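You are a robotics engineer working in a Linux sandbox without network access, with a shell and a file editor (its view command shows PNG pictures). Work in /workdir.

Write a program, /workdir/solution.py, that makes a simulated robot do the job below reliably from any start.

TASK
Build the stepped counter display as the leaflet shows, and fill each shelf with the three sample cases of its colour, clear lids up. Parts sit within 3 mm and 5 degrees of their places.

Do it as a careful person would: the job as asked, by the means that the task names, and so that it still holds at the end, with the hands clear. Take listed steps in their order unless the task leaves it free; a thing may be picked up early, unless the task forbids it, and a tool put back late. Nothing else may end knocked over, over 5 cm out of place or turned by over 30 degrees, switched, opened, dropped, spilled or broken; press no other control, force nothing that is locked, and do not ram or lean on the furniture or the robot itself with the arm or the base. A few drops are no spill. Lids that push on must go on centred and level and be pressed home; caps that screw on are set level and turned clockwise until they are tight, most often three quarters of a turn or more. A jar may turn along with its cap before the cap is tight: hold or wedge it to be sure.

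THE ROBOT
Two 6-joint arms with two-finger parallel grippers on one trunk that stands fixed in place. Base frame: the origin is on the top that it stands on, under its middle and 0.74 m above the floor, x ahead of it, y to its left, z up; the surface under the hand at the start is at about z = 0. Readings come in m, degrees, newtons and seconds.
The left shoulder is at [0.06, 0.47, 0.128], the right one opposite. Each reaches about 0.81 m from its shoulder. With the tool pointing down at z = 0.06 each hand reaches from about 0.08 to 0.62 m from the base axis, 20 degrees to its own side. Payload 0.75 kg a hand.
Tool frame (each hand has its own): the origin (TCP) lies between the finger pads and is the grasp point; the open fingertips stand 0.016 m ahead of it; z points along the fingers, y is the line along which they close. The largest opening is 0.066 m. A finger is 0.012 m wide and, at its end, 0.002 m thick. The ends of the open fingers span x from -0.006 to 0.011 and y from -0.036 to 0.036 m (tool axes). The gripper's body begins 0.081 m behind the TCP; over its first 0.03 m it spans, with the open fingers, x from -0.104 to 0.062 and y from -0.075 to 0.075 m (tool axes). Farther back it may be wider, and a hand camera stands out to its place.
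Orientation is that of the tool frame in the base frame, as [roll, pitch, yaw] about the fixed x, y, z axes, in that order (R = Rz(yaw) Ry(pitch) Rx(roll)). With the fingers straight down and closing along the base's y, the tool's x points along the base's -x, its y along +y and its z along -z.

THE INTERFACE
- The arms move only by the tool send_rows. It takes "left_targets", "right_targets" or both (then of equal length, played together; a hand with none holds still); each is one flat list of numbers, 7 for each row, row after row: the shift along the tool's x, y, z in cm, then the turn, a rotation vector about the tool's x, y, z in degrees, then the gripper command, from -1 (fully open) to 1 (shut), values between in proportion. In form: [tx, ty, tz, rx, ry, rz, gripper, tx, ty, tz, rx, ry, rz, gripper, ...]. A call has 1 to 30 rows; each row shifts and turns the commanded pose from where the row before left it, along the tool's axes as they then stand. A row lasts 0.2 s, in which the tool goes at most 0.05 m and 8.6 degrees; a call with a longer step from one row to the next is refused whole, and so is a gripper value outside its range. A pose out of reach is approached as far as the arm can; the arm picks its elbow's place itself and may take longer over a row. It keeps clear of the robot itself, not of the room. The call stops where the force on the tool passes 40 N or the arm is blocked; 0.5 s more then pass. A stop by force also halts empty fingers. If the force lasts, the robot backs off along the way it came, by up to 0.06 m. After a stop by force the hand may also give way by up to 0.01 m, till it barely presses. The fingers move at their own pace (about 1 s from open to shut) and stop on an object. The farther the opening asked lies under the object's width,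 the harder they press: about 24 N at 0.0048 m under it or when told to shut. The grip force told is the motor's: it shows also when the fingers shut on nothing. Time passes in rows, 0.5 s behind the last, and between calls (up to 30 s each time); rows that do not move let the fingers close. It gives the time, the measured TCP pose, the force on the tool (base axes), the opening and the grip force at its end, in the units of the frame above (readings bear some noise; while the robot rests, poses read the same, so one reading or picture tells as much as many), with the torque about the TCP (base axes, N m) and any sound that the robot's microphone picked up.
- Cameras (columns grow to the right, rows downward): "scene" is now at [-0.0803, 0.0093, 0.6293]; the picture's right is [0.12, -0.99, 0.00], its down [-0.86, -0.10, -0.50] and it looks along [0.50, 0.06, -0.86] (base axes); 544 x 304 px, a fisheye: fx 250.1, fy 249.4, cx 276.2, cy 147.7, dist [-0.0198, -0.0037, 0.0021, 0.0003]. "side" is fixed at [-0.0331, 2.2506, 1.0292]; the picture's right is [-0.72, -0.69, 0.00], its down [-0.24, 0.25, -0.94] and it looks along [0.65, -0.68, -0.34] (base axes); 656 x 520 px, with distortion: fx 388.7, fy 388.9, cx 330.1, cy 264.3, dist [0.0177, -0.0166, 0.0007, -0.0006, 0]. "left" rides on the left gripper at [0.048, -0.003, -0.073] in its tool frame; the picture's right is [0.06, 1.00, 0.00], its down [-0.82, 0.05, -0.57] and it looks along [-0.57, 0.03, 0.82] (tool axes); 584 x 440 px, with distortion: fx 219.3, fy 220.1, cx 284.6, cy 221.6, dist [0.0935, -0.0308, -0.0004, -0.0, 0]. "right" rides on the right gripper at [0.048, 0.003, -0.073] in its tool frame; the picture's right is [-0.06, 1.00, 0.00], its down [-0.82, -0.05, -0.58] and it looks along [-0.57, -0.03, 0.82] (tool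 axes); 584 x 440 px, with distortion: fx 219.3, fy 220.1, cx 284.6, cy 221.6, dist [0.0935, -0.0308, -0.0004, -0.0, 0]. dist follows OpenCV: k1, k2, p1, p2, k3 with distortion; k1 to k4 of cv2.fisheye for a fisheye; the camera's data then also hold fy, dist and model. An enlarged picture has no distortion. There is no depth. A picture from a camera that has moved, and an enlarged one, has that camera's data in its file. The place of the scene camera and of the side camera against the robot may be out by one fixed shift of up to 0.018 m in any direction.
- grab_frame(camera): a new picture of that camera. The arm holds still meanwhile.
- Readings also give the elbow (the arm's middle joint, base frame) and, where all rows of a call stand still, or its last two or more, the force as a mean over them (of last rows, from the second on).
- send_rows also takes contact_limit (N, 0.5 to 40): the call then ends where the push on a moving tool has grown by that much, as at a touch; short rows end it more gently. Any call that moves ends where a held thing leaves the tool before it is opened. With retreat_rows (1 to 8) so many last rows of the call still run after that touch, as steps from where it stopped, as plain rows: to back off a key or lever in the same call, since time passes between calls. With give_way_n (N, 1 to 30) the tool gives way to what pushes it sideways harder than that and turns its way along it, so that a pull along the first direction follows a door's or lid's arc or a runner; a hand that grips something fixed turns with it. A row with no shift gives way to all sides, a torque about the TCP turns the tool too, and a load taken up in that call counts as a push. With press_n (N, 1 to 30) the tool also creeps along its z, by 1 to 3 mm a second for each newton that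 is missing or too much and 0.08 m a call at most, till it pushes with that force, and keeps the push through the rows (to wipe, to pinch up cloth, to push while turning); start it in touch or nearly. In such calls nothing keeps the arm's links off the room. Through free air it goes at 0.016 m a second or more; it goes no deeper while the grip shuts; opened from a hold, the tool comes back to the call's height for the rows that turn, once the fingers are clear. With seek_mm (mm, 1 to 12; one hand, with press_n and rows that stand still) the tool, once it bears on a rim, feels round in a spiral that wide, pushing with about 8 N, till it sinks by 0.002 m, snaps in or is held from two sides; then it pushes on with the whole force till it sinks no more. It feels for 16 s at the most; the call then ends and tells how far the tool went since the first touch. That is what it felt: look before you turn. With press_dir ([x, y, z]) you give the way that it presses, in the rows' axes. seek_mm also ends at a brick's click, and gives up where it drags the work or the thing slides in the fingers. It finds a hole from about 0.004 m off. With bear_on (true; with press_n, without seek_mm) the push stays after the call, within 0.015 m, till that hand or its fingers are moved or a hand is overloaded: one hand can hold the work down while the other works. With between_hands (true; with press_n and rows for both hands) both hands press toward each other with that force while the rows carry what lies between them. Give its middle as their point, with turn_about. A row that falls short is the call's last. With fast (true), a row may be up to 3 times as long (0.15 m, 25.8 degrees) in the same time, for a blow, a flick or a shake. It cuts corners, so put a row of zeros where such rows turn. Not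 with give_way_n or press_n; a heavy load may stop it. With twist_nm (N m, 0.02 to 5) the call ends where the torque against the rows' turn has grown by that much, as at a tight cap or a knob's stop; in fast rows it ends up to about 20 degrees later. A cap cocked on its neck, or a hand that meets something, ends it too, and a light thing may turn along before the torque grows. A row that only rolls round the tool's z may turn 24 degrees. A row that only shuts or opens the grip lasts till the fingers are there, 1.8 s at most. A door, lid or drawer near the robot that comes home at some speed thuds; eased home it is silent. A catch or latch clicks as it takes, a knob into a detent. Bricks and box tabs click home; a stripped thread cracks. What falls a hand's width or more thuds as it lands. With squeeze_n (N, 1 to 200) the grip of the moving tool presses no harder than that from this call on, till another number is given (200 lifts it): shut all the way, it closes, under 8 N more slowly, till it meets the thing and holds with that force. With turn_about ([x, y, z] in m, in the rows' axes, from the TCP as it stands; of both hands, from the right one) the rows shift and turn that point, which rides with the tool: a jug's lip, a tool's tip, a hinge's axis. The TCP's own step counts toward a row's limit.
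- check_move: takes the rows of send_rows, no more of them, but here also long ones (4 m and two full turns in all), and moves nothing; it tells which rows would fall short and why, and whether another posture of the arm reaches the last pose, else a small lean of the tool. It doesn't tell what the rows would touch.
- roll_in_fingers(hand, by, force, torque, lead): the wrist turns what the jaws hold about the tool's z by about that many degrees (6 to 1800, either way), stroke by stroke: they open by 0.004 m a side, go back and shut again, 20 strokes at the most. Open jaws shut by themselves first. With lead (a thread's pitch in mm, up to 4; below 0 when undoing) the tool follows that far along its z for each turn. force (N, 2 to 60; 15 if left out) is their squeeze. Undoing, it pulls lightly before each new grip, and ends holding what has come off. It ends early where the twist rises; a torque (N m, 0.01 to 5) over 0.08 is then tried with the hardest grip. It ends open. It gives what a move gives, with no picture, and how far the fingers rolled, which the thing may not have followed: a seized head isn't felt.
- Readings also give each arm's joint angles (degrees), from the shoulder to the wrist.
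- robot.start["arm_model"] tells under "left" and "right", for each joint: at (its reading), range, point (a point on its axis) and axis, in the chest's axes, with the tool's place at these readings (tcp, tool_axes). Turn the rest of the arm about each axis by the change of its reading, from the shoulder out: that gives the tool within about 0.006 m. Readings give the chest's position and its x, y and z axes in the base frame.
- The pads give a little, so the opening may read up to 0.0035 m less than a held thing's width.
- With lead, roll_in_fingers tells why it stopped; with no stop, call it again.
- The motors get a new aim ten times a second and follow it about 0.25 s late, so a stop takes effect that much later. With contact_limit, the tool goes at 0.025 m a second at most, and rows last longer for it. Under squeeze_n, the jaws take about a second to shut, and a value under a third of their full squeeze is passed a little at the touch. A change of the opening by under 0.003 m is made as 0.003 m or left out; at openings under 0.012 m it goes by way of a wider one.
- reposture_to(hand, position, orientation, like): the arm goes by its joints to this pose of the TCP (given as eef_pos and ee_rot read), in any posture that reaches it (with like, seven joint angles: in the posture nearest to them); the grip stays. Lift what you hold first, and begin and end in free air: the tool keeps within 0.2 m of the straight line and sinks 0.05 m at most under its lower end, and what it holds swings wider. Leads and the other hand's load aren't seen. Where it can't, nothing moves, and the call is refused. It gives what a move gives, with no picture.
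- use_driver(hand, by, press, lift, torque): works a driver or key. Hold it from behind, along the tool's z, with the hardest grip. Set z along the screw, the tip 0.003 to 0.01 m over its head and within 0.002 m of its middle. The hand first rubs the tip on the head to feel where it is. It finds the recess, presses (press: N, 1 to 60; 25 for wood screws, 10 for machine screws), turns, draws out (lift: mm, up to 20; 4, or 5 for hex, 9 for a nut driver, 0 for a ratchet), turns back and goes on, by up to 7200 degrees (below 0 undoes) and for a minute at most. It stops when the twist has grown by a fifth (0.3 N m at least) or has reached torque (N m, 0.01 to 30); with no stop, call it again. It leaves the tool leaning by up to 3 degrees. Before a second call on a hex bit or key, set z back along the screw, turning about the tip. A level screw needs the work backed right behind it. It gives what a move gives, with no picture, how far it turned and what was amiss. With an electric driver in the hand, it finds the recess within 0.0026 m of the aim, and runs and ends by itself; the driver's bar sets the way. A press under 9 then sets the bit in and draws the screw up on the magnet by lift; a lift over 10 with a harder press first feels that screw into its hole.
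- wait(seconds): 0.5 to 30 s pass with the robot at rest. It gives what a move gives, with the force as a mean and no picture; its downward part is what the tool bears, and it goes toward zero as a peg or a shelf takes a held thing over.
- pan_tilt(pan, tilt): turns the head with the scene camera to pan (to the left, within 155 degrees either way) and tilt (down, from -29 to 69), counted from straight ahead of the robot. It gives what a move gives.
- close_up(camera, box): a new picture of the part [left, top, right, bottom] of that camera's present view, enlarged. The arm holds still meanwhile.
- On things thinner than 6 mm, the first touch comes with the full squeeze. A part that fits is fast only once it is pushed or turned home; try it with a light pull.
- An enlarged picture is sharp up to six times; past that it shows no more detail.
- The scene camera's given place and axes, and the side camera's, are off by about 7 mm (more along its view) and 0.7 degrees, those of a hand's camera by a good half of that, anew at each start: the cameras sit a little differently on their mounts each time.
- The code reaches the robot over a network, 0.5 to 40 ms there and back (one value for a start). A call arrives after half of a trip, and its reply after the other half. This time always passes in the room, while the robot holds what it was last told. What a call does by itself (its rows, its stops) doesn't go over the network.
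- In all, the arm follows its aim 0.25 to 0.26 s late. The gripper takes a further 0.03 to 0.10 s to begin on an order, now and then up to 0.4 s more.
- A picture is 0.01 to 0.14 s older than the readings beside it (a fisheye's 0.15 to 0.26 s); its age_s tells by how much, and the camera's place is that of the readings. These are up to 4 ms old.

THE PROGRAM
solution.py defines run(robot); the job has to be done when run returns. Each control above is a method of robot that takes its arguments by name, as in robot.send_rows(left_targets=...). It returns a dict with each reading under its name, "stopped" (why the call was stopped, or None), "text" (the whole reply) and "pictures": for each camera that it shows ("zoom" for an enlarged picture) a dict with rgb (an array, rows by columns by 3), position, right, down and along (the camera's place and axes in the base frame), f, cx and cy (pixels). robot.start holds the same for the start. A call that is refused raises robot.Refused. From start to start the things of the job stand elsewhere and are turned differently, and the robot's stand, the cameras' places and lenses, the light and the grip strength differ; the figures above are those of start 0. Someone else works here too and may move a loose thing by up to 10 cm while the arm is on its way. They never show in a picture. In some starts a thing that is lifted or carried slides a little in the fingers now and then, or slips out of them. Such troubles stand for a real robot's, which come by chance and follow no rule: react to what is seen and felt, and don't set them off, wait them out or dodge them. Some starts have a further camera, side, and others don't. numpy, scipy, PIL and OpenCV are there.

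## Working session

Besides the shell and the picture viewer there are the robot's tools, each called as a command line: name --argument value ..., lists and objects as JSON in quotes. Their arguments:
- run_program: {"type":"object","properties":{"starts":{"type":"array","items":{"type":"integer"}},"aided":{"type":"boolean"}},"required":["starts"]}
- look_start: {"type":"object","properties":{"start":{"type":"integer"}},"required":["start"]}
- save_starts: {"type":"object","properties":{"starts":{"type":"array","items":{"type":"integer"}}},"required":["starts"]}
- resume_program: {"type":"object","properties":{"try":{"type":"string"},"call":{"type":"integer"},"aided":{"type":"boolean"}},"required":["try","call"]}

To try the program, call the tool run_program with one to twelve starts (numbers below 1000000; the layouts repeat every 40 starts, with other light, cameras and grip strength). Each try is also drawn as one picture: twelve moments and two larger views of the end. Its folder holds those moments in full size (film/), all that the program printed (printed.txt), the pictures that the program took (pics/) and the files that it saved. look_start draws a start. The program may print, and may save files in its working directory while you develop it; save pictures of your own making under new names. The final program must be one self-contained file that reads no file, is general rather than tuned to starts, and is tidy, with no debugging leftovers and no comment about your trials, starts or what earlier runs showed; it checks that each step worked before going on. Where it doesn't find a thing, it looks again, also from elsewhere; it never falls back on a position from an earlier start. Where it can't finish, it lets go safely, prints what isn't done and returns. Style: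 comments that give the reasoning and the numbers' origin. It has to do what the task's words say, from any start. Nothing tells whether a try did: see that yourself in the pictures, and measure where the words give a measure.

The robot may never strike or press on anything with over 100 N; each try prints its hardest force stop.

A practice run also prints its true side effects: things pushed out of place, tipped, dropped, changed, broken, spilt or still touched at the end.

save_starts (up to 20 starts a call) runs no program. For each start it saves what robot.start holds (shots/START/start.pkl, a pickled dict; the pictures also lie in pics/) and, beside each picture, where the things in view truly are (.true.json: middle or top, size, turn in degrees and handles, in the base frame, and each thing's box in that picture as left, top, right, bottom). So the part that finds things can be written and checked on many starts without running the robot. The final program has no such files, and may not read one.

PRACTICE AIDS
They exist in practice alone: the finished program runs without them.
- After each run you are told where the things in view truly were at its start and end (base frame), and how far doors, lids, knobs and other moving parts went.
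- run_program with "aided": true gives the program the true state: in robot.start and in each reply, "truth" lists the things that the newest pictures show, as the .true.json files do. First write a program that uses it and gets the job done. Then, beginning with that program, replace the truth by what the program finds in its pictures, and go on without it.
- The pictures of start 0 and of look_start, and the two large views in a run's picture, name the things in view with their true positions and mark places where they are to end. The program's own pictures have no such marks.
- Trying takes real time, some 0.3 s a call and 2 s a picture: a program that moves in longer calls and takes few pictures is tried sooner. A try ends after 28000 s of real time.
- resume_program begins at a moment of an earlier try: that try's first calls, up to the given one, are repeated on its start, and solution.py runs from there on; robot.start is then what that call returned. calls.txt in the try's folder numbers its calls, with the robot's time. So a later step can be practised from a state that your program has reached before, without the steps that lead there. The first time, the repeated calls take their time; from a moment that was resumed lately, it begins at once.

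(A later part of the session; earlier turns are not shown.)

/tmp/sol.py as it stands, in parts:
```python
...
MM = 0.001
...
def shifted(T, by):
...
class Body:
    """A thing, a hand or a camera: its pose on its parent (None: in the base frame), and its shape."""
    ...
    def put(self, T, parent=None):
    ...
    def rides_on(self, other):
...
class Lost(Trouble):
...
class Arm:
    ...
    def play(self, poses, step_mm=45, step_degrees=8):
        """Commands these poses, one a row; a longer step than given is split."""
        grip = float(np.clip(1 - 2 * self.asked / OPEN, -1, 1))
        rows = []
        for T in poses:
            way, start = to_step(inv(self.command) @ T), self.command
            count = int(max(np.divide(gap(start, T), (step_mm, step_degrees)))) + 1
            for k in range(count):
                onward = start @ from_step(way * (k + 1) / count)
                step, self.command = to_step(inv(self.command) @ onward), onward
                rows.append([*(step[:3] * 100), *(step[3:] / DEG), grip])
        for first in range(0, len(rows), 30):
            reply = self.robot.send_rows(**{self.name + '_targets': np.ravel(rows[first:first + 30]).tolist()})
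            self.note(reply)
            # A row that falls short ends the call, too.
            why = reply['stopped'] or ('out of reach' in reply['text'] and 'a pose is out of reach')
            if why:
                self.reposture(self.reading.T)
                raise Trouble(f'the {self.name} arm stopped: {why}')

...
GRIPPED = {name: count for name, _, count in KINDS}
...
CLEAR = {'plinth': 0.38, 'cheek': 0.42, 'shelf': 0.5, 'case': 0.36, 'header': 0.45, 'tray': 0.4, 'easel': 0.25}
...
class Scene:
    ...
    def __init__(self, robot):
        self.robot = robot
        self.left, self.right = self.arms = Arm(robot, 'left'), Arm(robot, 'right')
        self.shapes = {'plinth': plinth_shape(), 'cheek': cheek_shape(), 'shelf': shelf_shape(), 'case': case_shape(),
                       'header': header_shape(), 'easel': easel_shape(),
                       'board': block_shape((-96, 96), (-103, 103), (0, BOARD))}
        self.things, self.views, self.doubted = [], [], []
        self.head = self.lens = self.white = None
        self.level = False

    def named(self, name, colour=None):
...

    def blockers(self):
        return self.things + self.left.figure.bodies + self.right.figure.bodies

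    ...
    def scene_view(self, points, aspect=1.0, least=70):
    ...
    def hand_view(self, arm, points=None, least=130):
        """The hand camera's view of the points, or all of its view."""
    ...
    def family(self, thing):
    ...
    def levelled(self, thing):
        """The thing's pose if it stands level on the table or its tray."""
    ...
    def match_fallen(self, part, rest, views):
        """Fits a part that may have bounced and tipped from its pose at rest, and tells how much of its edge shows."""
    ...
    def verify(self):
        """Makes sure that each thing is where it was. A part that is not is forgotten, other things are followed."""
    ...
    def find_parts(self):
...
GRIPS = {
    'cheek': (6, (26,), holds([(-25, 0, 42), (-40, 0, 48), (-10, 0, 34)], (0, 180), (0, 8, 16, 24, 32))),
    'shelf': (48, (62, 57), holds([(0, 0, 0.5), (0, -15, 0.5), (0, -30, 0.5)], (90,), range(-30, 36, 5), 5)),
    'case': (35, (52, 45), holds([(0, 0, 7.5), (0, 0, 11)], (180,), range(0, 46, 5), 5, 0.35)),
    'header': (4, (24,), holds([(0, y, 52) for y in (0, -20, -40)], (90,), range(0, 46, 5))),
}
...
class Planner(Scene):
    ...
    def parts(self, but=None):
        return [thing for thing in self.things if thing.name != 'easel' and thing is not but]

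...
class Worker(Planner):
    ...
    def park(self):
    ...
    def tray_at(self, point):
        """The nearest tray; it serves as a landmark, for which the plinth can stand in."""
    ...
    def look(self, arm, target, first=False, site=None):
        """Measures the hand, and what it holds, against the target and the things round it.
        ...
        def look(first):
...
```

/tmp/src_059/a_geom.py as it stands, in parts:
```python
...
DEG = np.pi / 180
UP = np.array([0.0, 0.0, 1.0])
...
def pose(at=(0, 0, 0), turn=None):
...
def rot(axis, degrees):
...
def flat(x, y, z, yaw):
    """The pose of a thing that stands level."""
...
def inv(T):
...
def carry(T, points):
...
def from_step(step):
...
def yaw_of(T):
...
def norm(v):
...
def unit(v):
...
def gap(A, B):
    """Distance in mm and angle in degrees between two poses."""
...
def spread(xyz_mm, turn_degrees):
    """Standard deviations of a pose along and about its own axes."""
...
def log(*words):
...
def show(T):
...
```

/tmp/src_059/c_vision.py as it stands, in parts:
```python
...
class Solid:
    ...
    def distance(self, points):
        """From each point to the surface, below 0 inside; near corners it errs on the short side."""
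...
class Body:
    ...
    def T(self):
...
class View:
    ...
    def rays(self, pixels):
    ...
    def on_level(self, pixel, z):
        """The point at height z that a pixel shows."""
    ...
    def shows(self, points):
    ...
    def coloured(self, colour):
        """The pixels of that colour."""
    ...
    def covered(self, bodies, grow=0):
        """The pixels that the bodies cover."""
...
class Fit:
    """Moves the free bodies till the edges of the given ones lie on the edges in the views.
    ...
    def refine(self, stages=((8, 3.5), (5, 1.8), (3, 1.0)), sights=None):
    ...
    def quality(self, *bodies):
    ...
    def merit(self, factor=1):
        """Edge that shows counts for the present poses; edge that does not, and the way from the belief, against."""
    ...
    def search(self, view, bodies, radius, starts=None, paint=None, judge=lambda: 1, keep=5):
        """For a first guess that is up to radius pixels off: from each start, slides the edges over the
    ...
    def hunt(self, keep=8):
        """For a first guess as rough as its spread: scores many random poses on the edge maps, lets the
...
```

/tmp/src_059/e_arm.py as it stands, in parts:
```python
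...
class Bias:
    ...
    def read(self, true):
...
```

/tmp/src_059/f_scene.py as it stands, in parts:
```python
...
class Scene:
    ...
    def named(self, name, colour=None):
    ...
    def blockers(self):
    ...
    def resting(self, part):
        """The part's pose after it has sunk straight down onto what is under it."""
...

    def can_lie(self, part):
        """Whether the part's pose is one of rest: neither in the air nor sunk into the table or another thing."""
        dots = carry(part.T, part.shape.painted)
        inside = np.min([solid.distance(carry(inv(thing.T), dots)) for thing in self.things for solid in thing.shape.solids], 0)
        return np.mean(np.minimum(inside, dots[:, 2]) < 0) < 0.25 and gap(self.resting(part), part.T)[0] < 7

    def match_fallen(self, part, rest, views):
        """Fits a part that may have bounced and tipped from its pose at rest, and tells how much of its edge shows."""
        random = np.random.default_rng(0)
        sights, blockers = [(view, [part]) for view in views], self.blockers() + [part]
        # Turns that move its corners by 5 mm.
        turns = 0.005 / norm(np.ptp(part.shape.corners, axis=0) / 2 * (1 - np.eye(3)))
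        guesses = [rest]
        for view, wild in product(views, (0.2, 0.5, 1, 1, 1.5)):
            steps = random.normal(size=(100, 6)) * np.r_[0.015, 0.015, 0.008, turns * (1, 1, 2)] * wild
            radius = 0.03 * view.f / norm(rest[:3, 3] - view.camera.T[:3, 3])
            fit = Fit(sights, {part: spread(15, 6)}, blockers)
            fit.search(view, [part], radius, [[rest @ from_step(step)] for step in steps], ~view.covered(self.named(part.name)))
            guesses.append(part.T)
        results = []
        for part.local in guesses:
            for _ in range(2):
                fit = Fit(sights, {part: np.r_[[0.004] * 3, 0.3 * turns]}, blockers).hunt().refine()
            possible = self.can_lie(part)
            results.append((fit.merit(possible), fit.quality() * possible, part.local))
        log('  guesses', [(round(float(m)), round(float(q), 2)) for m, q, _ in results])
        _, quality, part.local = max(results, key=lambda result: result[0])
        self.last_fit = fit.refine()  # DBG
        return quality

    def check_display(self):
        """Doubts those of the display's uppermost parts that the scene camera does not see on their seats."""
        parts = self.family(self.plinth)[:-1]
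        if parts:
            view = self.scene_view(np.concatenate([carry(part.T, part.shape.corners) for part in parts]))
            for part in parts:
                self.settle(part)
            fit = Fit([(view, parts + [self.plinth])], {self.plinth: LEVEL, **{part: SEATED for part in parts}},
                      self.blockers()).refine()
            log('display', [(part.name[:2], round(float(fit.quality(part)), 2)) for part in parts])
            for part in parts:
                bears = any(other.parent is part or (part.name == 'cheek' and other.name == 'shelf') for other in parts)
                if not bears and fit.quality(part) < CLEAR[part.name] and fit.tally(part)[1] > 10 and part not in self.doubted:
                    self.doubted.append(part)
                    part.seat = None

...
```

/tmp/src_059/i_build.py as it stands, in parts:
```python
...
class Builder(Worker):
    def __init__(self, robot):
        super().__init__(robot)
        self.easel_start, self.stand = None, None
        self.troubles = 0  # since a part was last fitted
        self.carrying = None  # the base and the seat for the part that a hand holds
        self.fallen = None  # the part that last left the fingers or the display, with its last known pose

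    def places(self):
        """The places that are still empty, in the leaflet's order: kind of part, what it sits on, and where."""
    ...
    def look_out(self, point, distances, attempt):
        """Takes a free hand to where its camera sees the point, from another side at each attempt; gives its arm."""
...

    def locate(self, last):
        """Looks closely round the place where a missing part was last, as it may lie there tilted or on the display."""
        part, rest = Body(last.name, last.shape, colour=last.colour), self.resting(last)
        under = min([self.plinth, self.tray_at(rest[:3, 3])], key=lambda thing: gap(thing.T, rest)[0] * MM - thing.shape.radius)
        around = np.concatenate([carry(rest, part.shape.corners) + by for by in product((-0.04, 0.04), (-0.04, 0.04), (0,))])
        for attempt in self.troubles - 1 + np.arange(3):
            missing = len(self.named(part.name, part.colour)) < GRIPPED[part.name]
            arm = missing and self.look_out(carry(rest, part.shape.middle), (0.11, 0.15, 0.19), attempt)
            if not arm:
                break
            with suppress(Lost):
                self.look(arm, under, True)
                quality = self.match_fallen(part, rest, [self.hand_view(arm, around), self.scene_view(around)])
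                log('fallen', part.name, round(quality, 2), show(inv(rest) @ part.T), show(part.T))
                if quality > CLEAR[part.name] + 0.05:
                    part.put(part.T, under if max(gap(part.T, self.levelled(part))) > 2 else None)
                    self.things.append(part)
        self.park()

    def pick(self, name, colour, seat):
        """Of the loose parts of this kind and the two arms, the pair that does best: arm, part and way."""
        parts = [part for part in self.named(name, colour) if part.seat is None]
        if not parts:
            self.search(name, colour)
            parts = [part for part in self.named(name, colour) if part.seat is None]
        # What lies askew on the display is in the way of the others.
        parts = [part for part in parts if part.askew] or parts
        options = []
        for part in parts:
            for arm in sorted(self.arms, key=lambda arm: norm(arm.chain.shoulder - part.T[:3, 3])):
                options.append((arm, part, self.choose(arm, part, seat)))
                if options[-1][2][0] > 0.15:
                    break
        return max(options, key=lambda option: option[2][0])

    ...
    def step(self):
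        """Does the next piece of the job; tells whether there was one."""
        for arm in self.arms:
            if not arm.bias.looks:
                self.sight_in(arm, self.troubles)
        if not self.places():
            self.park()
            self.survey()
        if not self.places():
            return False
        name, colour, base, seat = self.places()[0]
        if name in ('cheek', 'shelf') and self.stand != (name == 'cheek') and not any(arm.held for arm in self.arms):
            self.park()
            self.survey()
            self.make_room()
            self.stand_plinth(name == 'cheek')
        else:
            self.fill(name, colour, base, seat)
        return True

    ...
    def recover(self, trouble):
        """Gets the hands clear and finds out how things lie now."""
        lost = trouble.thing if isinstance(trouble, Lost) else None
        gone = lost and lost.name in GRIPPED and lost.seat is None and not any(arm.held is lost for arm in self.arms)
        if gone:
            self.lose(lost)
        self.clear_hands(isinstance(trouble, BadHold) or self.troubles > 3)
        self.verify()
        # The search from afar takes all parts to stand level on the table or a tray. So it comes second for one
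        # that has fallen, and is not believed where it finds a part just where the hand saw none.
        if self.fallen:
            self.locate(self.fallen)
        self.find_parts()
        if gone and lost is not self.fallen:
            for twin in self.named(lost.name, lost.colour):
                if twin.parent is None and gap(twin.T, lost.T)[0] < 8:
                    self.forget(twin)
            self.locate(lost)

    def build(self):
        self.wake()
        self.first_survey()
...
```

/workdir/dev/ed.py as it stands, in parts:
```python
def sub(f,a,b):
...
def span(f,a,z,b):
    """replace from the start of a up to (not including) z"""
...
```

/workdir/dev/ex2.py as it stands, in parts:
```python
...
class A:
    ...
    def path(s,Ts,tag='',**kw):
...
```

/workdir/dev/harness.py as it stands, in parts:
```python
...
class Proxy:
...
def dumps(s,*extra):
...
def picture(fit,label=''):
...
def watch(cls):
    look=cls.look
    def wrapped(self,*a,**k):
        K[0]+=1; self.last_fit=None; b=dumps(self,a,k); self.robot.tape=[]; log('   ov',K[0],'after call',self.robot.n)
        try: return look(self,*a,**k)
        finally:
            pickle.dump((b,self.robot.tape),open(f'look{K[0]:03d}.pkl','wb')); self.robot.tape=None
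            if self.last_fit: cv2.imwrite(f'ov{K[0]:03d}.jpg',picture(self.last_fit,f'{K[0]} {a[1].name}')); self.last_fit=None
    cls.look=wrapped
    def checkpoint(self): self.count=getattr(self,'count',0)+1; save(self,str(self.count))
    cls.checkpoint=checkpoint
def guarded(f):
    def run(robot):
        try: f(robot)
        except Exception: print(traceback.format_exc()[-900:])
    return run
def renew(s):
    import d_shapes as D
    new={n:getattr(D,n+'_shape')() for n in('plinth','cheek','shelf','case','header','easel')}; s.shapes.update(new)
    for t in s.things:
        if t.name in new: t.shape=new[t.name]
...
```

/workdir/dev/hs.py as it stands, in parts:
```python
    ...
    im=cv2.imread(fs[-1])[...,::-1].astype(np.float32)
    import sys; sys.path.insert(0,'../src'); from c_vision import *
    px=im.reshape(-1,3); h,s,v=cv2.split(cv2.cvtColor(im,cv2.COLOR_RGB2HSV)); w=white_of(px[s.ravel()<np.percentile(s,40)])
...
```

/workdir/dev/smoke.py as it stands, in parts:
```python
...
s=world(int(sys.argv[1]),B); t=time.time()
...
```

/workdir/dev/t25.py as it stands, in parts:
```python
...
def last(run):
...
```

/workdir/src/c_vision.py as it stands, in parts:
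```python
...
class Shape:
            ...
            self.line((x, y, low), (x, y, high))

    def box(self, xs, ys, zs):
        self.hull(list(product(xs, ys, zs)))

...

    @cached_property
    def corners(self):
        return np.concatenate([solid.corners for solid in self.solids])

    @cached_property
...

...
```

```bash
cd /workdir/dev; cat > e2.py <<'E'
from ed import *
sub('f_scene','''    def can_lie(self, part):
        """Whether the part's pose is one of rest: neither in the air nor sunk into the table or another thing."""
        dots = carry(part.T, part.shape.painted)
        inside = np.min([solid.distance(carry(inv(thing.T), dots)) for thing in self.things for solid in thing.shape.solids], 0)
        return np.mean(np.minimum(inside, dots[:, 2]) < 0) < 0.25 and gap(self.resting(part), part.T)[0] < 7
''','''    def room_at(self, points):
        """How far each point is from the table and the things, below 0 inside them."""
        return np.min([points[:, 2]] + [solid.distance(carry(inv(thing.T), points))
                                        for thing in self.things for solid in thing.shape.solids], 0)

    def can_lie(self, part):
        """Whether the part's pose is one of rest: neither in the air nor sunk into the table or another thing."""
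        return np.mean(self.room_at(carry(part.T, part.shape.painted)) < 0) < 0.25 and gap(self.resting(part), part.T)[0] < 7

    def patch(self, view, part):
        """The pixels of the largest stray patch of the part's colour; a cheek in front does not cut it in two."""
        pixel = norm(part.T[:3, 3] - view.camera.T[:3, 3]) / view.f
        known = [thing for thing in self.things if thing.colour == part.colour or thing.name == 'header']
        mask = view.coloured(part.colour) & ~view.covered(known, grow=int(0.003 / pixel))
        mask = cv2.morphologyEx(mask.astype(np.uint8), cv2.MORPH_OPEN, np.ones((int(0.003 / pixel) + 1,) * 2))
        labels = mask * cv2.connectedComponents(cv2.dilate(mask, np.ones((int(0.015 / pixel),) * 2)))[1]
        areas = np.bincount(labels[labels > 0], minlength=1) * pixel ** 2
        return (labels == areas.argmax()) & (areas.max() > 0.1 * part.shape.radius ** 2)

    def sight_fallen(self, part, view):
        """Moves a fallen part to about where its colour shows, if it does, and tells whether it does."""
        patch = self.patch(view, part)
        if not patch.any():
            return False
        middle, sides, angle = cv2.minAreaRect(cv2.findNonZero(patch.astype(np.uint8)))
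        if part.name != 'shelf':
            ray = np.array([view.on_level(middle, z) for z in np.arange(0.12, -0.004, -0.002)])
            part.local = flat(*ray[np.argmax(self.room_at(ray) < 0.004)], yaw_of(part.T))
            part.local = self.resting(part)
            return True
        # A shelf's length lies in the plane through the eye and the patch's length; it may slope by up to 50 degrees.
        angle = (angle + 90 * (sides[1] > sides[0])) * DEG
        ahead = unit(view.rays(middle))
        across = unit(np.cross(np.cross(ahead, view.rays(middle + np.array([np.cos(angle), np.sin(angle)]))), ahead))
        lengths = [across * np.cos(a) + ahead * np.sin(a) for a in np.arange(-75, 76, 3) * DEG]
        frames = [np.c_[unit(np.cross(y, UP)), y, unit(UP - y * y[2])] for y in lengths if abs(y[2]) < np.sin(50 * DEG)]
        guesses = []
        for z, roll in product((0.015, 0.06), range(-45, 46, 15)):
            fit = Fit([(view, [part])], {part: spread(20, 8)}, self.blockers() + [part])
            starts = [[pose(view.on_level(middle, z), frame @ rot('y', roll))] for frame in frames]
            fit.search(view, [part], 0.04 * view.f / norm(part.T[:3, 3] - view.camera.T[:3, 3]), starts, patch, keep=3)
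            guesses.append(part.T)
        self.best_fallen(part, guesses, [view])
        return True

    def best_fallen(self, part, guesses, views):
        """Refines each guess at a fallen part's pose and keeps the best; tells how much of its edge shows."""
        results = []
        for part.local in guesses:
            for _ in range(2):
                fit = Fit([(view, [part]) for view in views], {part: np.r_[[0.004] * 3, part.shape.turns_by(0.0015)]},
                          self.blockers() + [part]).hunt().refine()
            possible = self.can_lie(part)
            results.append((fit.merit(0.5 + 0.5 * possible), fit.quality() * possible, part.local))
        log('  guesses', [(round(float(m)), round(float(q), 2)) for m, q, _ in results])
        _, quality, part.local = max(results, key=lambda result: result[0])
        self.last_fit = fit.refine()  # DBG
        return quality
''')
span('f_scene','''        random = np.random.default_rng(0)
        sights, blockers''','''    def check_display(self):''','''        random, guesses = np.random.default_rng(0), [rest]
        for view, wild in product(views, (0.2, 0.5, 1, 1, 1.5)):
            steps = random.normal(size=(100, 6)) * np.r_[0.015, 0.015, 0.008, part.shape.turns_by(0.005) * (1, 1, 2)] * wild
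            radius = 0.03 * view.f / norm(rest[:3, 3] - view.camera.T[:3, 3])
            fit = Fit([(view, [part]) for view in views], {part: spread(15, 6)}, self.blockers() + [part])
            fit.search(view, [part], radius, [[rest @ from_step(step)] for step in steps], ~view.covered(self.named(part.name)))
            guesses.append(part.T)
        return self.best_fallen(part, guesses, views)

''')
sub('c_vision','''    @cached_property
    def painted(self):''','''    def turns_by(self, way):
        """The turns about its three axes that move its corners this far."""
        return way / norm(np.ptp(self.corners, axis=0) / 2 * (1 - np.eye(3)))

    @cached_property
    def painted(self):''')
E
cat ed.py; PYTHONPATH=. python3 e2.py; sed -n '/def match_fallen/,/def find_easel/p' ../src/f_scene.py
```

```text
def sub(f,a,b):
    f='/workdir/src/'+f+'.py'; s=open(f).read(); assert s.count(a)==1,(f,a,s.count(a)); open(f,'w').write(s.replace(a,b))
def span(f,a,z,b):
    """replace from the start of a up to (not including) z"""
    f='/workdir/src/'+f+'.py'; s=open(f).read(); assert s.count(a)==1,(f,a,s.count(a)); i=s.index(a); j=s.index(z,i+1) if z else len(s); open(f,'w').write(s[:i]+b+s[j:])
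    def match_fallen(self, part, rest, views):
        """Fits a part that may have bounced and tipped from its pose at rest, and tells how much of its edge shows."""
        random, guesses = np.random.default_rng(0), [rest]
        for view, wild in product(views, (0.2, 0.5, 1, 1, 1.5)):
            steps = random.normal(size=(100, 6)) * np.r_[0.015, 0.015, 0.008, part.shape.turns_by(0.005) * (1, 1, 2)] * wild
            radius = 0.03 * view.f / norm(rest[:3, 3] - view.camera.T[:3, 3])
            fit = Fit([(view, [part]) for view in views], {part: spread(15, 6)}, self.blockers() + [part])
            fit.search(view, [part], radius, [[rest @ from_step(step)] for step in steps], ~view.covered(self.named(part.name)))
            guesses.append(part.T)
        return self.best_fallen(part, guesses, views)

    def check_display(self):
        """Doubts those of the display's uppermost parts that the scene camera does not see on their seats."""
        parts = self.family(self.plinth)[:-1]
        if parts:
            view = self.scene_view(np.concatenate([carry(part.T, part.shape.corners) for part in parts]))
            for part in parts:
                self.settle(part)
            fit = Fit([(view, parts + [self.plinth])], {self.plinth: LEVEL, **{part: SEATED for part in parts}},
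                      self.blockers()).refine()
            log('display', [(part.name[:2], round(float(fit.quality(part)), 2)) for part in parts])
            for part in parts:
                bears = any(other.parent is part or (part.name == 'cheek' and other.name == 'shelf') for other in parts)
                if not bears and fit.quality(part) < CLEAR[part.name] and fit.tally(part)[1] > 10 and part not in self.doubted:
                    self.doubted.append(part)
                    part.seat = None

    def verify(self):
        """Makes sure that each thing is where it was. A part that is not is forgotten, other things are followed."""
        self.views = []
        self.wide_view()
        missing = []
        for thing in [thing for thing in self.things if thing.parent is None]:
            if not self.refind(thing, 0.008):
                missing.append(thing)
        for thing in missing:
            if thing.name in GRIPPED:
                self.forget(thing)
        for thing in missing:
            if thing.name not in GRIPPED and not self.refind(thing, 0.11) and thing is self.plinth:
                before = thing.local
                if not self.find(thing):
                    thing.local = before
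                    raise Lost(thing)
        self.check_display()

    def find_parts(self):
        for kind in KINDS:
            self.find_new(*kind)

    def survey(self):
        self.verify()
        self.find_parts()

    def find_easel(self):
```

```bash
cd /workdir/dev; cat > e3.py <<'E'
from ed import *
sub('f_scene','''                    raise Lost(thing)
        self.check_display()

''','''                    raise Lost(thing)

''')
sub('f_scene','''        self.verify()
        self.find_parts()
''','''        self.verify()
        self.find_parts()
        self.check_display()
''')
sub('f_scene','''        parts = self.family(self.plinth)[:-1]
        if parts:
            view''','''        parts = self.family(self.plinth)[:-1]
        if parts and not self.strays():  # a part that is not yet found may hide them
            view''')
sub('f_scene','''        self.head = self.lens = self.white = None
''','''        self.head = self.lens = self.white = None
        self.fallen = None  # the part that last left the fingers or the display, where it probably lies
''')
sub('f_scene','''    def blockers(self):
''','''    def missing(self, part):
        return len(self.named(part.name, part.colour)) < GRIPPED[part.name]

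    def strays(self):
        return [part for part in [self.fallen] if part and self.missing(part)]

    def blockers(self):
''')
sub('g_plan','''        return [thing for thing in self.things if thing.name != 'easel' and thing is not but]''','''        return [thing for thing in self.things + self.strays() if thing.name != 'easel' and thing is not but]''')
sub('i_build','''        self.fallen = None  # the part that last left the fingers or the display, with its last known pose
''','')
span('i_build','''    def locate(self, last):''','''    def pick(self''','''    def locate(self, last):
        """Looks closely for a missing part, as it may lie tilted or on the display: where its colour shows, and where it was."""
        def around(T, by):
            return np.concatenate([carry(T, last.shape.corners) + shift for shift in product((-by, by), (-by, by), (0,))])

        last.local = self.resting(last)
        part = Body(last.name, last.shape, last.T, colour=last.colour)
        if self.missing(part):
            self.sight_fallen(part, self.scene_view(around(last.T, 0.09)))
            log('sighted', show(inv(last.T) @ part.T), show(part.T))
        if part.name == 'shelf':  # its patch cannot be mistaken, and the hands have to keep off it
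            last.local = part.T
        for attempt, rest in enumerate((part.T, last.T, part.T), self.troubles - 1):
            arm = self.missing(part) and self.look_out(carry(rest, part.shape.middle), (0.11, 0.15, 0.19), attempt)
            if not arm:
                break
            under = min([self.plinth, self.tray_at(rest[:3, 3])], key=lambda thing: gap(thing.T, rest)[0] * MM - thing.shape.radius)
            with suppress(Lost):
                self.look(arm, under, True)
                views = [self.hand_view(arm, around(rest, 0.04)), self.scene_view(around(rest, 0.04))]
                quality = self.match_fallen(part, rest, views)
                log('fallen', part.name, round(quality, 2), show(inv(rest) @ part.T), show(part.T))
                if quality > CLEAR[part.name] + 0.05:
                    part.put(part.T, under if max(gap(part.T, self.levelled(part))) > 2 else None)
                    self.things.append(part)
        self.park()

''')
sub('i_build','''        if name in ('cheek', 'shelf') and self.stand != (name == 'cheek') and not any(arm.held for arm in self.arms):
''','''        # The plinth is not slid while a part is in a hand or may lie loose on it.
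        busy = any(arm.held for arm in self.arms) or self.strays() or self.stand is not None and any(t.askew for t in self.things)
        if name in ('cheek', 'shelf') and self.stand != (name == 'cheek') and not busy:
''')
sub('i_build','''            self.locate(lost)

''','''            self.locate(lost)
        self.check_display()

''')
sub('f_scene','''        """Moves a fallen part to about where its colour shows, if it does, and tells whether it does."""
        patch = self.patch(view, part)
        if not patch.any():
            return False
''','''        """Moves a fallen part to about where its colour shows, if it does."""
        patch = self.patch(view, part)
        if not patch.any():
            return
''')
sub('f_scene','''            part.local = self.resting(part)
            return True
''','''            part.local = self.resting(part)
            return
''')
sub('f_scene','''        self.best_fallen(part, guesses, [view])
        return True
''','''        self.best_fallen(part, guesses, [view])
''')
sub('e_arm','''        rows = []
        for T in poses:''','''        rows, places = [], []
        for T in poses:''')
sub('e_arm','''                rows.append([*(step[:3] * 100), *(step[3:] / DEG), grip])
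''','''                rows.append([*(step[:3] * 100), *(step[3:] / DEG), grip])
                places.append(onward[:3, 3])
''')
sub('e_arm','''            if why:
                self.reposture''','''            if why:
                if self.held and 'left the tool' in why:
                    # The arm follows its aim 0.25 s late, so the part fell about a row and a half back along the way.
                    row = norm(places - self.reading.T[:3, 3]).argmin()
                    self.held.put(shifted(self.held.T, 0.75 * (places[max(row - 2, 0)] - places[row])), self.pads)
                self.reposture''')
E
PYTHONPATH=. python3 e3.py; python3 build.py /tmp/sol.py
cat > slips.py <<'E'
# forced slips on the way: the fingers open a little in mid-travel
import sys; sys.path.insert(0,'/workdir/dev')
from harness import *
import i_build,collections
from i_build import *
watch(Builder)
C=dict(count=dict(shelf=2),span=(0.15,1.0),seed=0,stop=None)
def keep(name):
    f=getattr(Builder,name)
    def g(s,*a):
        n=s.robot.n; open(f'{name[:5]}{n}.pkl','wb').write(dumps(s,*a)); s.last_fit=None
        q=f(s,*a); log('  pkl',name[:5],n)
        if s.last_fit: cv2.imwrite(f'{name[:5]}{n}.jpg',picture(s.last_fit,f'{n} {q or 0:.2f}'))
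        s.last_fit=None; return q
    setattr(Builder,name,g)
keep('match_fallen'); keep('sight_fallen')
done=collections.Counter(); trav=Builder.travel; ins=Builder.insert; armed=[None]; call=Proxy.__getattr__; R=[None]
def insert(s,arm,base,seat):
    k=len(s.places()); R[0]=R[0] or np.random.default_rng([C['seed'],int(abs(s.robot.start['left_eef_pos'][0])*1e4)])
    if base.rides_on(s.plinth) and done[k]<C['count'].get(arm.held.name,0) and gap(arm.held.T,base.T@seat)[0]>120:
        done[k]+=1; armed[0]=arm
    try: return ins(s,arm,base,seat)
    finally: armed[0]=None
Builder.insert=insert
def ga(p,name):
    f=call(p,name)
    def g(**k):
        arm=armed[0]
        if name!='send_rows' or not arm or arm.name+'_targets' not in k: return f(**k)
        armed[0]=None; key=arm.name+'_targets'; rows=np.reshape(k[key],(-1,7)); way=np.cumsum(norm(rows[:,:3]))
        at=int(np.searchsorted(way,way[-1]*R[0].uniform(*C['span']))); log('SLIP',arm.held.name,at,len(rows))
        rows=np.r_[rows,[[0]*6+[1]]*4][:at+2]; rows[at:,6]=1-2*(GRIPS[arm.held.name][0]+8)/66
        f(**{key:rows[-30:].ravel().tolist()} ) if len(rows)<=30 else (f(**{key:rows[:-30].ravel().tolist()}),f(**{key:rows[-30:].ravel().tolist()}))
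        r=dict(f(**{key:[0]*6+[1]})); r['stopped']='forced: the held thing left the tool'; return r
    return g
Proxy.__getattr__=ga
step=Builder.step
def st(s):
    if C['stop'] and s.places() and s.places()[0][0] in C['stop']: return False
    return step(s)
Builder.step=st
E
cat > ../solution.py <<'E'
import sys; sys.path.insert(0,'/workdir/dev')
from slips import *
C.update(count=dict(shelf=2),span=(0.4,1.0),stop=('case',))
@guarded
def run(robot): i_build.run(Proxy(robot))
E
timeout 500 python3 smoke.py 6 0.03 2>&1 | tail -3
```

```text
never read: ['run']
undefined: set()
2251 lines; longer than 130: [2085]
Giving up: 'NoneType' object is not subscriptable
Not in place: pink shelf, teal shelf, yellow shelf, pink case, pink case, pink case, teal case, teal case, teal case, yellow case, yellow case, yellow case, blue header
4 s
```

```bash
cd /workdir/dev; cat smoke.py
```

```text
# runs the whole job without vision on an ideal robot; python3 smoke.py start [trouble probability]
from world import *
import a_geom,e_arm,f_scene,g_plan,h_work,i_build,random,time
from i_build import *
V='v' in sys.argv
for m in (e_arm,f_scene,g_plan,h_work,i_build): m.log=lambda *a:print(*a) if V and a[0] in('FILL','stand','TROUBLE','easel','stroke') else None
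p=float(sys.argv[2]); random.seed(int(sys.argv[1]))
class B(Builder):
    def wake(s): pass
    def first_survey(s): pass
    def verify(s): pass
    def find_parts(s): pass
    def locate(s,p): pass
    def refind(s,t,r): return True
    def look(s,arm,target,first=False,site=None,**k):
        arm.note(s.robot.wait()); arm.remember_bias()
        if random.random()<p: raise random.choice([Trouble('x'),BadHold('y'),Lost(arm.held or s.plinth)])
Arm.feels=lambda s,w:True
s=world(int(sys.argv[1]),B); t=time.time()
i_build.Builder=lambda r:s
for c in s.named('holder'): c.put(c.T,s.named('tray')[0])
i_build.run(s.robot); print(round(time.time()-t),'s')
```

```bash
cd /workdir/dev; sed -i 's/    def verify(s): pass/    def verify(s): pass\n    def check_display(s): pass/' smoke.py; python3 - <<'E'
s=open('harness.py').read()
s=s.replace("    cls.checkpoint=checkpoint\n","""    cls.checkpoint=checkpoint
    from e_arm import Trouble
    def loud(f):
        def g(*a):
            try: return f(*a)
            except Trouble: raise
            except Exception: log('CRASH',traceback.format_exc()[-1500:]); raise
        return g
    for n in('step','recover','first_survey'): setattr(cls,n,loud(getattr(cls,n)))
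""")
open('harness.py','w').write(s)
E
timeout 500 python3 smoke.py 6 0.03 2>&1 | tail -3
```

```text
Trying again: the plinth is not where it was
The display is built and filled.
13 s
```

run_program --starts '[60,62,66,69]'

```text
start 60: the program ran to its end; ended at 1868 s after 1084 calls; force stops 0; side effects: none; picture: runs/061_start60/film.png
truly, at the start (base frame, m): display plinth middle [0.568, -0.064, 0.011], turned -88.0 degrees; stepped cheek middle [0.53, 0.144, 0.055], turned 89.0 degrees; stepped cheek middle [0.531, 0.192, 0.055], turned 89.0 degrees; display shelf middle [0.54, -0.331, 0.009], turned 85.0 degrees; sample case middle [0.533, 0.302, 0.013], turned 82.0 degrees; sample case middle [0.607, 0.24, 0.013], turned 82.0 degrees; sample case middle [0.459, 0.363, 0.013], turned 82.0 degrees; display shelf middle [0.466, -0.325, 0.009], turned 85.0 degrees; sample case middle [0.609, 0.36, 0.013], turned 92.0 degrees; sample case middle [0.457, 0.243, 0.013], turned 92.0 degrees; sample case middle [0.532, 0.242, 0.013], turned 97.0 degrees; display shelf middle [0.613, -0.337, 0.009], turned 85.0 degrees; sample case middle [0.458, 0.303, 0.013], turned 97.0 degrees; sample case middle [0.518, 0.354, 0.013], turned 86.0 degrees; sample case middle [0.593, 0.31, 0.013], turned 7.0 degrees; header sign middle [0.404, -0.32, 0.042], turned 85.0 degrees
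truly, at the end (base frame, m): display plinth middle [0.45, -0.038, 0.011], turned 41.0 degrees; stepped cheek middle [0.516, 0.02, 0.06], turned -139.0 degrees; stepped cheek middle [0.384, -0.096, 0.06], turned -139.0 degrees; display shelf middle [0.411, 0.007, 0.038], turned 41.0 degrees; sample case middle [0.533, 0.302, 0.013], turned 82.0 degrees; sample case middle [0.607, 0.24, 0.013], turned 82.0 degrees; sample case middle [0.459, 0.363, 0.013], turned 82.0 degrees; display shelf middle [0.481, -0.2, 0.021], turned 174.0 degrees; sample case middle [0.609, 0.36, 0.013], turned 92.0 degrees; sample case middle [0.457, 0.243, 0.013], turned 92.0 degrees; sample case middle [0.532, 0.242, 0.013], turned 97.0 degrees; display shelf middle [0.613, -0.337, 0.009], turned 85.0 degrees; sample case middle [0.458, 0.303, 0.013], turned 97.0 degrees; sample case middle [0.518, 0.354, 0.013], turned 86.0 degrees; sample case middle [0.593, 0.31, 0.013], turned 7.0 degrees; header sign middle [0.404, -0.323, 0.042], turned 85.0 degrees
Trying again: the plinth is not where it was
Trying again: the right arm stopped: forced: the held thing left the tool
Trying again: the shelf is not where it was
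Trying again: the right arm stopped: forced: the held thing left the tool
Trying again: the pink shelf is nowhere to be seen
Trying again: the pink shelf is nowhere to be seen
Trying again: the pink shelf is nowhere to be seen
Trying again: no hand can bring the pink shelf to its place
Trying again: the right arm stopped: forced: the held thing left the tool
Trying again: the right arm stopped: forced: the held thing left the tool
Trying again: no hand can bring the teal shelf to its place
Trying again: no hand can bring the teal shelf to its place
Trying again: no hand can bring the teal shelf to its place
Trying again: no hand can bring the teal shelf to its place
Trying again: no hand can bring the teal shelf to its place
Trying again: no hand can bring the teal shelf to its place
Trying again: no hand can bring the teal shelf to its place
Trying again: no hand can bring the teal shelf to its place
Giving up: no hand can bring the teal shelf to its place
Not in place: teal shelf, yellow shelf, pink case, pink case, pink case, teal case, teal case, teal case, yellow case, yellow case, yellow case, blue header

start 62: the program ran to its end; ended at 1971 s after 890 calls; force stops 0; side effects: none; picture: runs/061_start62/film.png
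truly, at the start (base frame, m): display plinth middle [0.508, -0.047, 0.011], turned 86.0 degrees; stepped cheek middle [0.534, 0.141, 0.055], turned 90.0 degrees; stepped cheek middle [0.534, 0.189, 0.055], turned 90.0 degrees; display shelf middle [0.541, -0.338, 0.009], turned 86.0 degrees; sample case middle [0.534, 0.299, 0.013], turned 83.0 degrees; sample case middle [0.609, 0.239, 0.013], turned 83.0 degrees; sample case middle [0.459, 0.359, 0.013], turned 83.0 degrees; display shelf middle [0.468, -0.333, 0.009], turned 86.0 degrees; sample case middle [0.609, 0.359, 0.013], turned 93.0 degrees; sample case middle [0.439, 0.238, 0.013], turned -163.0 degrees; sample case middle [0.361, 0.296, 0.009], turned 123.0 degrees; display shelf middle [0.615, -0.343, 0.009], turned 86.0 degrees; sample case middle [0.442, 0.303, 0.013], turned 3.0 degrees; sample case middle [0.534, 0.359, 0.013], turned 88.0 degrees; sample case middle [0.609, 0.299, 0.013], turned 88.0 degrees; header sign middle [0.406, -0.329, 0.042], turned 86.0 degrees
truly, at the end (base frame, m): display plinth middle [0.437, -0.026, 0.011], turned -160.0 degrees; stepped cheek middle [0.354, -0.057, 0.06], turned -160.0 degrees; stepped cheek middle [0.519, 0.004, 0.06], turned -160.0 degrees; display shelf middle [0.521, -0.184, 0.014], turned 44.0 degrees; sample case middle [0.534, 0.299, 0.013], turned 83.0 degrees; sample case middle [0.609, 0.239, 0.013], turned 83.0 degrees; sample case middle [0.459, 0.359, 0.013], turned 83.0 degrees; display shelf middle [0.468, -0.333, 0.009], turned 86.0 degrees; sample case middle [0.609, 0.359, 0.013], turned 93.0 degrees; sample case middle [0.439, 0.238, 0.013], turned -163.0 degrees; sample case middle [0.361, 0.296, 0.009], turned 123.0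 degrees; display shelf middle [0.615, -0.343, 0.009], turned 86.0 degrees; sample case middle [0.442, 0.303, 0.013], turned 3.0 degrees; sample case middle [0.534, 0.359, 0.013], turned 88.0 degrees; sample case middle [0.609, 0.299, 0.013], turned 88.0 degrees; header sign middle [0.406, -0.329, 0.042], turned 86.0 degrees
Trying again: the right arm stopped: forced: the held thing left the tool
Trying again: the right arm stopped: forced: the held thing left the tool
Trying again: the pink shelf is nowhere to be seen
Trying again: the pink shelf is nowhere to be seen
Trying again: the pink shelf is nowhere to be seen
Trying again: the pink shelf is nowhere to be seen
Trying again: the pink shelf is nowhere to be seen
Trying again: the pink shelf is nowhere to be seen
Trying again: the pink shelf is nowhere to be seen
Trying again: the pink shelf is nowhere to be seen
Giving up: the pink shelf is nowhere to be seen
Not in place: pink shelf, teal shelf, yellow shelf, pink case, pink case, pink case, teal case, teal case, teal case, yellow case, yellow case, yellow case, blue header

start 66: the program ran to its end; ended at 1288 s after 649 calls; force stops 0; side effects: none; picture: runs/061_start66/film.png
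truly, at the start (base frame, m): display plinth middle [0.492, -0.046, 0.011], turned 101.0 degrees; stepped cheek middle [0.48, 0.137, 0.055], turned 90.0 degrees; stepped cheek middle [0.48, 0.185, 0.055], turned 90.0 degrees; display shelf middle [0.491, -0.366, 0.009], turned 76.0 degrees; sample case middle [0.48, 0.295, 0.013], turned 83.0 degrees; sample case middle [0.555, 0.235, 0.013], turned 83.0 degrees; sample case middle [0.405, 0.355, 0.013], turned 83.0 degrees; display shelf middle [0.419, -0.348, 0.009], turned 76.0 degrees; sample case middle [0.555, 0.355, 0.013], turned 93.0 degrees; sample case middle [0.363, 0.243, 0.013], turned 9.0 degrees; sample case middle [0.48, 0.235, 0.013], turned 98.0 degrees; display shelf middle [0.563, -0.384, 0.009], turned 76.0 degrees; sample case middle [0.313, 0.377, 0.009], turned -102.0 degrees; sample case middle [0.458, 0.36, 0.013], turned 7.0 degrees; sample case middle [0.555, 0.295, 0.013], turned 88.0 degrees; header sign middle [0.359, -0.333, 0.042], turned 76.0 degrees
truly, at the end (base frame, m): display plinth middle [0.426, -0.035, 0.011], turned -150.0 degrees; stepped cheek middle [0.502, 0.009, 0.06], turned -150.0 degrees; stepped cheek middle [0.35, -0.08, 0.06], turned -150.0 degrees; display shelf middle [0.503, -0.278, 0.017], turned 111.0 degrees; sample case middle [0.48, 0.295, 0.013], turned 83.0 degrees; sample case middle [0.555, 0.235, 0.013], turned 83.0 degrees; sample case middle [0.405, 0.355, 0.013], turned 83.0 degrees; display shelf middle [0.419, -0.348, 0.009], turned 76.0 degrees; sample case middle [0.555, 0.355, 0.013], turned 93.0 degrees; sample case middle [0.363, 0.243, 0.013], turned 9.0 degrees; sample case middle [0.48, 0.235, 0.013], turned 98.0 degrees;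 display shelf middle [0.563, -0.384, 0.009], turned 76.0 degrees; sample case middle [0.313, 0.377, 0.009], turned -102.0 degrees; sample case middle [0.458, 0.36, 0.013], turned 7.0 degrees; sample case middle [0.555, 0.295, 0.013], turned 88.0 degrees; header sign middle [0.359, -0.333, 0.042], turned 76.0 degrees
Trying again: the right arm stopped: forced: the held thing left the tool
Trying again: the shelf is not where it was
Trying again: the shelf is not where it was
Trying again: the shelf is not where it was
Trying again: the shelf is not where it was
Trying again: the shelf is not where it was
Trying again: the shelf is not where it was
Trying again: the shelf is not where it was
Trying again: the shelf is not where it was
Trying again: the shelf is not where it was
Giving up: the shelf is not where it was
Not in place: pink shelf, teal shelf, yellow shelf, pink case, pink case, pink case, teal case, teal case, teal case, yellow case, yellow case, yellow case, blue header

start 69: the program ran to its end; ended at 2012 s after 902 calls; force stops 0; side effects: none; picture: runs/061_start69/film.png
truly, at the start (base frame, m): display plinth middle [0.474, -0.035, 0.011], turned 93.0 degrees; stepped cheek middle [0.484, 0.133, 0.055], turned 93.0 degrees; stepped cheek middle [0.481, 0.181, 0.055], turned 93.0 degrees; display shelf middle [0.514, -0.295, 0.009], turned 87.0 degrees; sample case middle [0.475, 0.291, 0.013], turned 86.0 degrees; sample case middle [0.32, 0.228, 0.009], turned 96.0 degrees; sample case middle [0.354, 0.358, 0.013], turned 16.0 degrees; display shelf middle [0.441, -0.291, 0.009], turned 87.0 degrees; sample case middle [0.546, 0.355, 0.013], turned 96.0 degrees; sample case middle [0.556, 0.245, 0.013], turned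 -1.0 degrees; sample case middle [0.466, 0.227, 0.013], turned 56.0 degrees; display shelf middle [0.588, -0.3, 0.009], turned 87.0 degrees; sample case middle [0.4, 0.287, 0.013], turned 101.0 degrees; sample case middle [0.483, 0.374, 0.013], turned -77.0 degrees; sample case middle [0.55, 0.295, 0.013], turned 91.0 degrees; header sign middle [0.379, -0.287, 0.042], turned 87.0 degrees
truly, at the end (base frame, m): display plinth middle [0.426, -0.027, 0.011], turned -161.0 degrees; stepped cheek middle [0.34, -0.056, 0.06], turned -161.0 degrees; stepped cheek middle [0.511, 0.003, 0.06], turned -161.0 degrees; display shelf middle [0.426, -0.063, 0.059], turned 176.0 degrees; sample case middle [0.479, 0.304, 0.013], turned 87.0 degrees; sample case middle [0.32, 0.228, 0.009], turned 96.0 degrees; sample case middle [0.358, 0.37, 0.013], turned 16.0 degrees; display shelf middle [0.439, -0.293, 0.009], turned 87.0 degrees; sample case middle [0.55, 0.367, 0.013], turned 96.0 degrees; sample case middle [0.56, 0.257, 0.013], turned -1.0 degrees; sample case middle [0.47, 0.239, 0.013], turned 56.0 degrees; display shelf middle [0.587, -0.3, 0.009], turned 87.0 degrees; sample case middle [0.404, 0.299, 0.013], turned 102.0 degrees; sample case middle [0.487, 0.386, 0.013], turned -77.0 degrees; sample case middle [0.554, 0.307, 0.013], turned 91.0 degrees; header sign middle [0.377, -0.29, 0.042], turned 87.0 degrees
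Trying again: the cheek is not where it was
Trying again: the right arm stopped: forced: the held thing left the tool
Trying again: the pink shelf is nowhere to be seen
Trying again: the pink shelf is nowhere to be seen
Trying again: the pink shelf is nowhere to be seen
Trying again: the pink shelf is nowhere to be seen
Trying again: the pink shelf is nowhere to be seen
Trying again: the pink shelf is nowhere to be seen
Trying again: the pink shelf is nowhere to be seen
Trying again: the pink shelf is nowhere to be seen
Trying again: the pink shelf is nowhere to be seen
Giving up: the pink shelf is nowhere to be seen
Not in place: pink shelf, teal shelf, yellow shelf, pink case, pink case, pink case, teal case, teal case, teal case, yellow case, yellow case, yellow case, blue header
```

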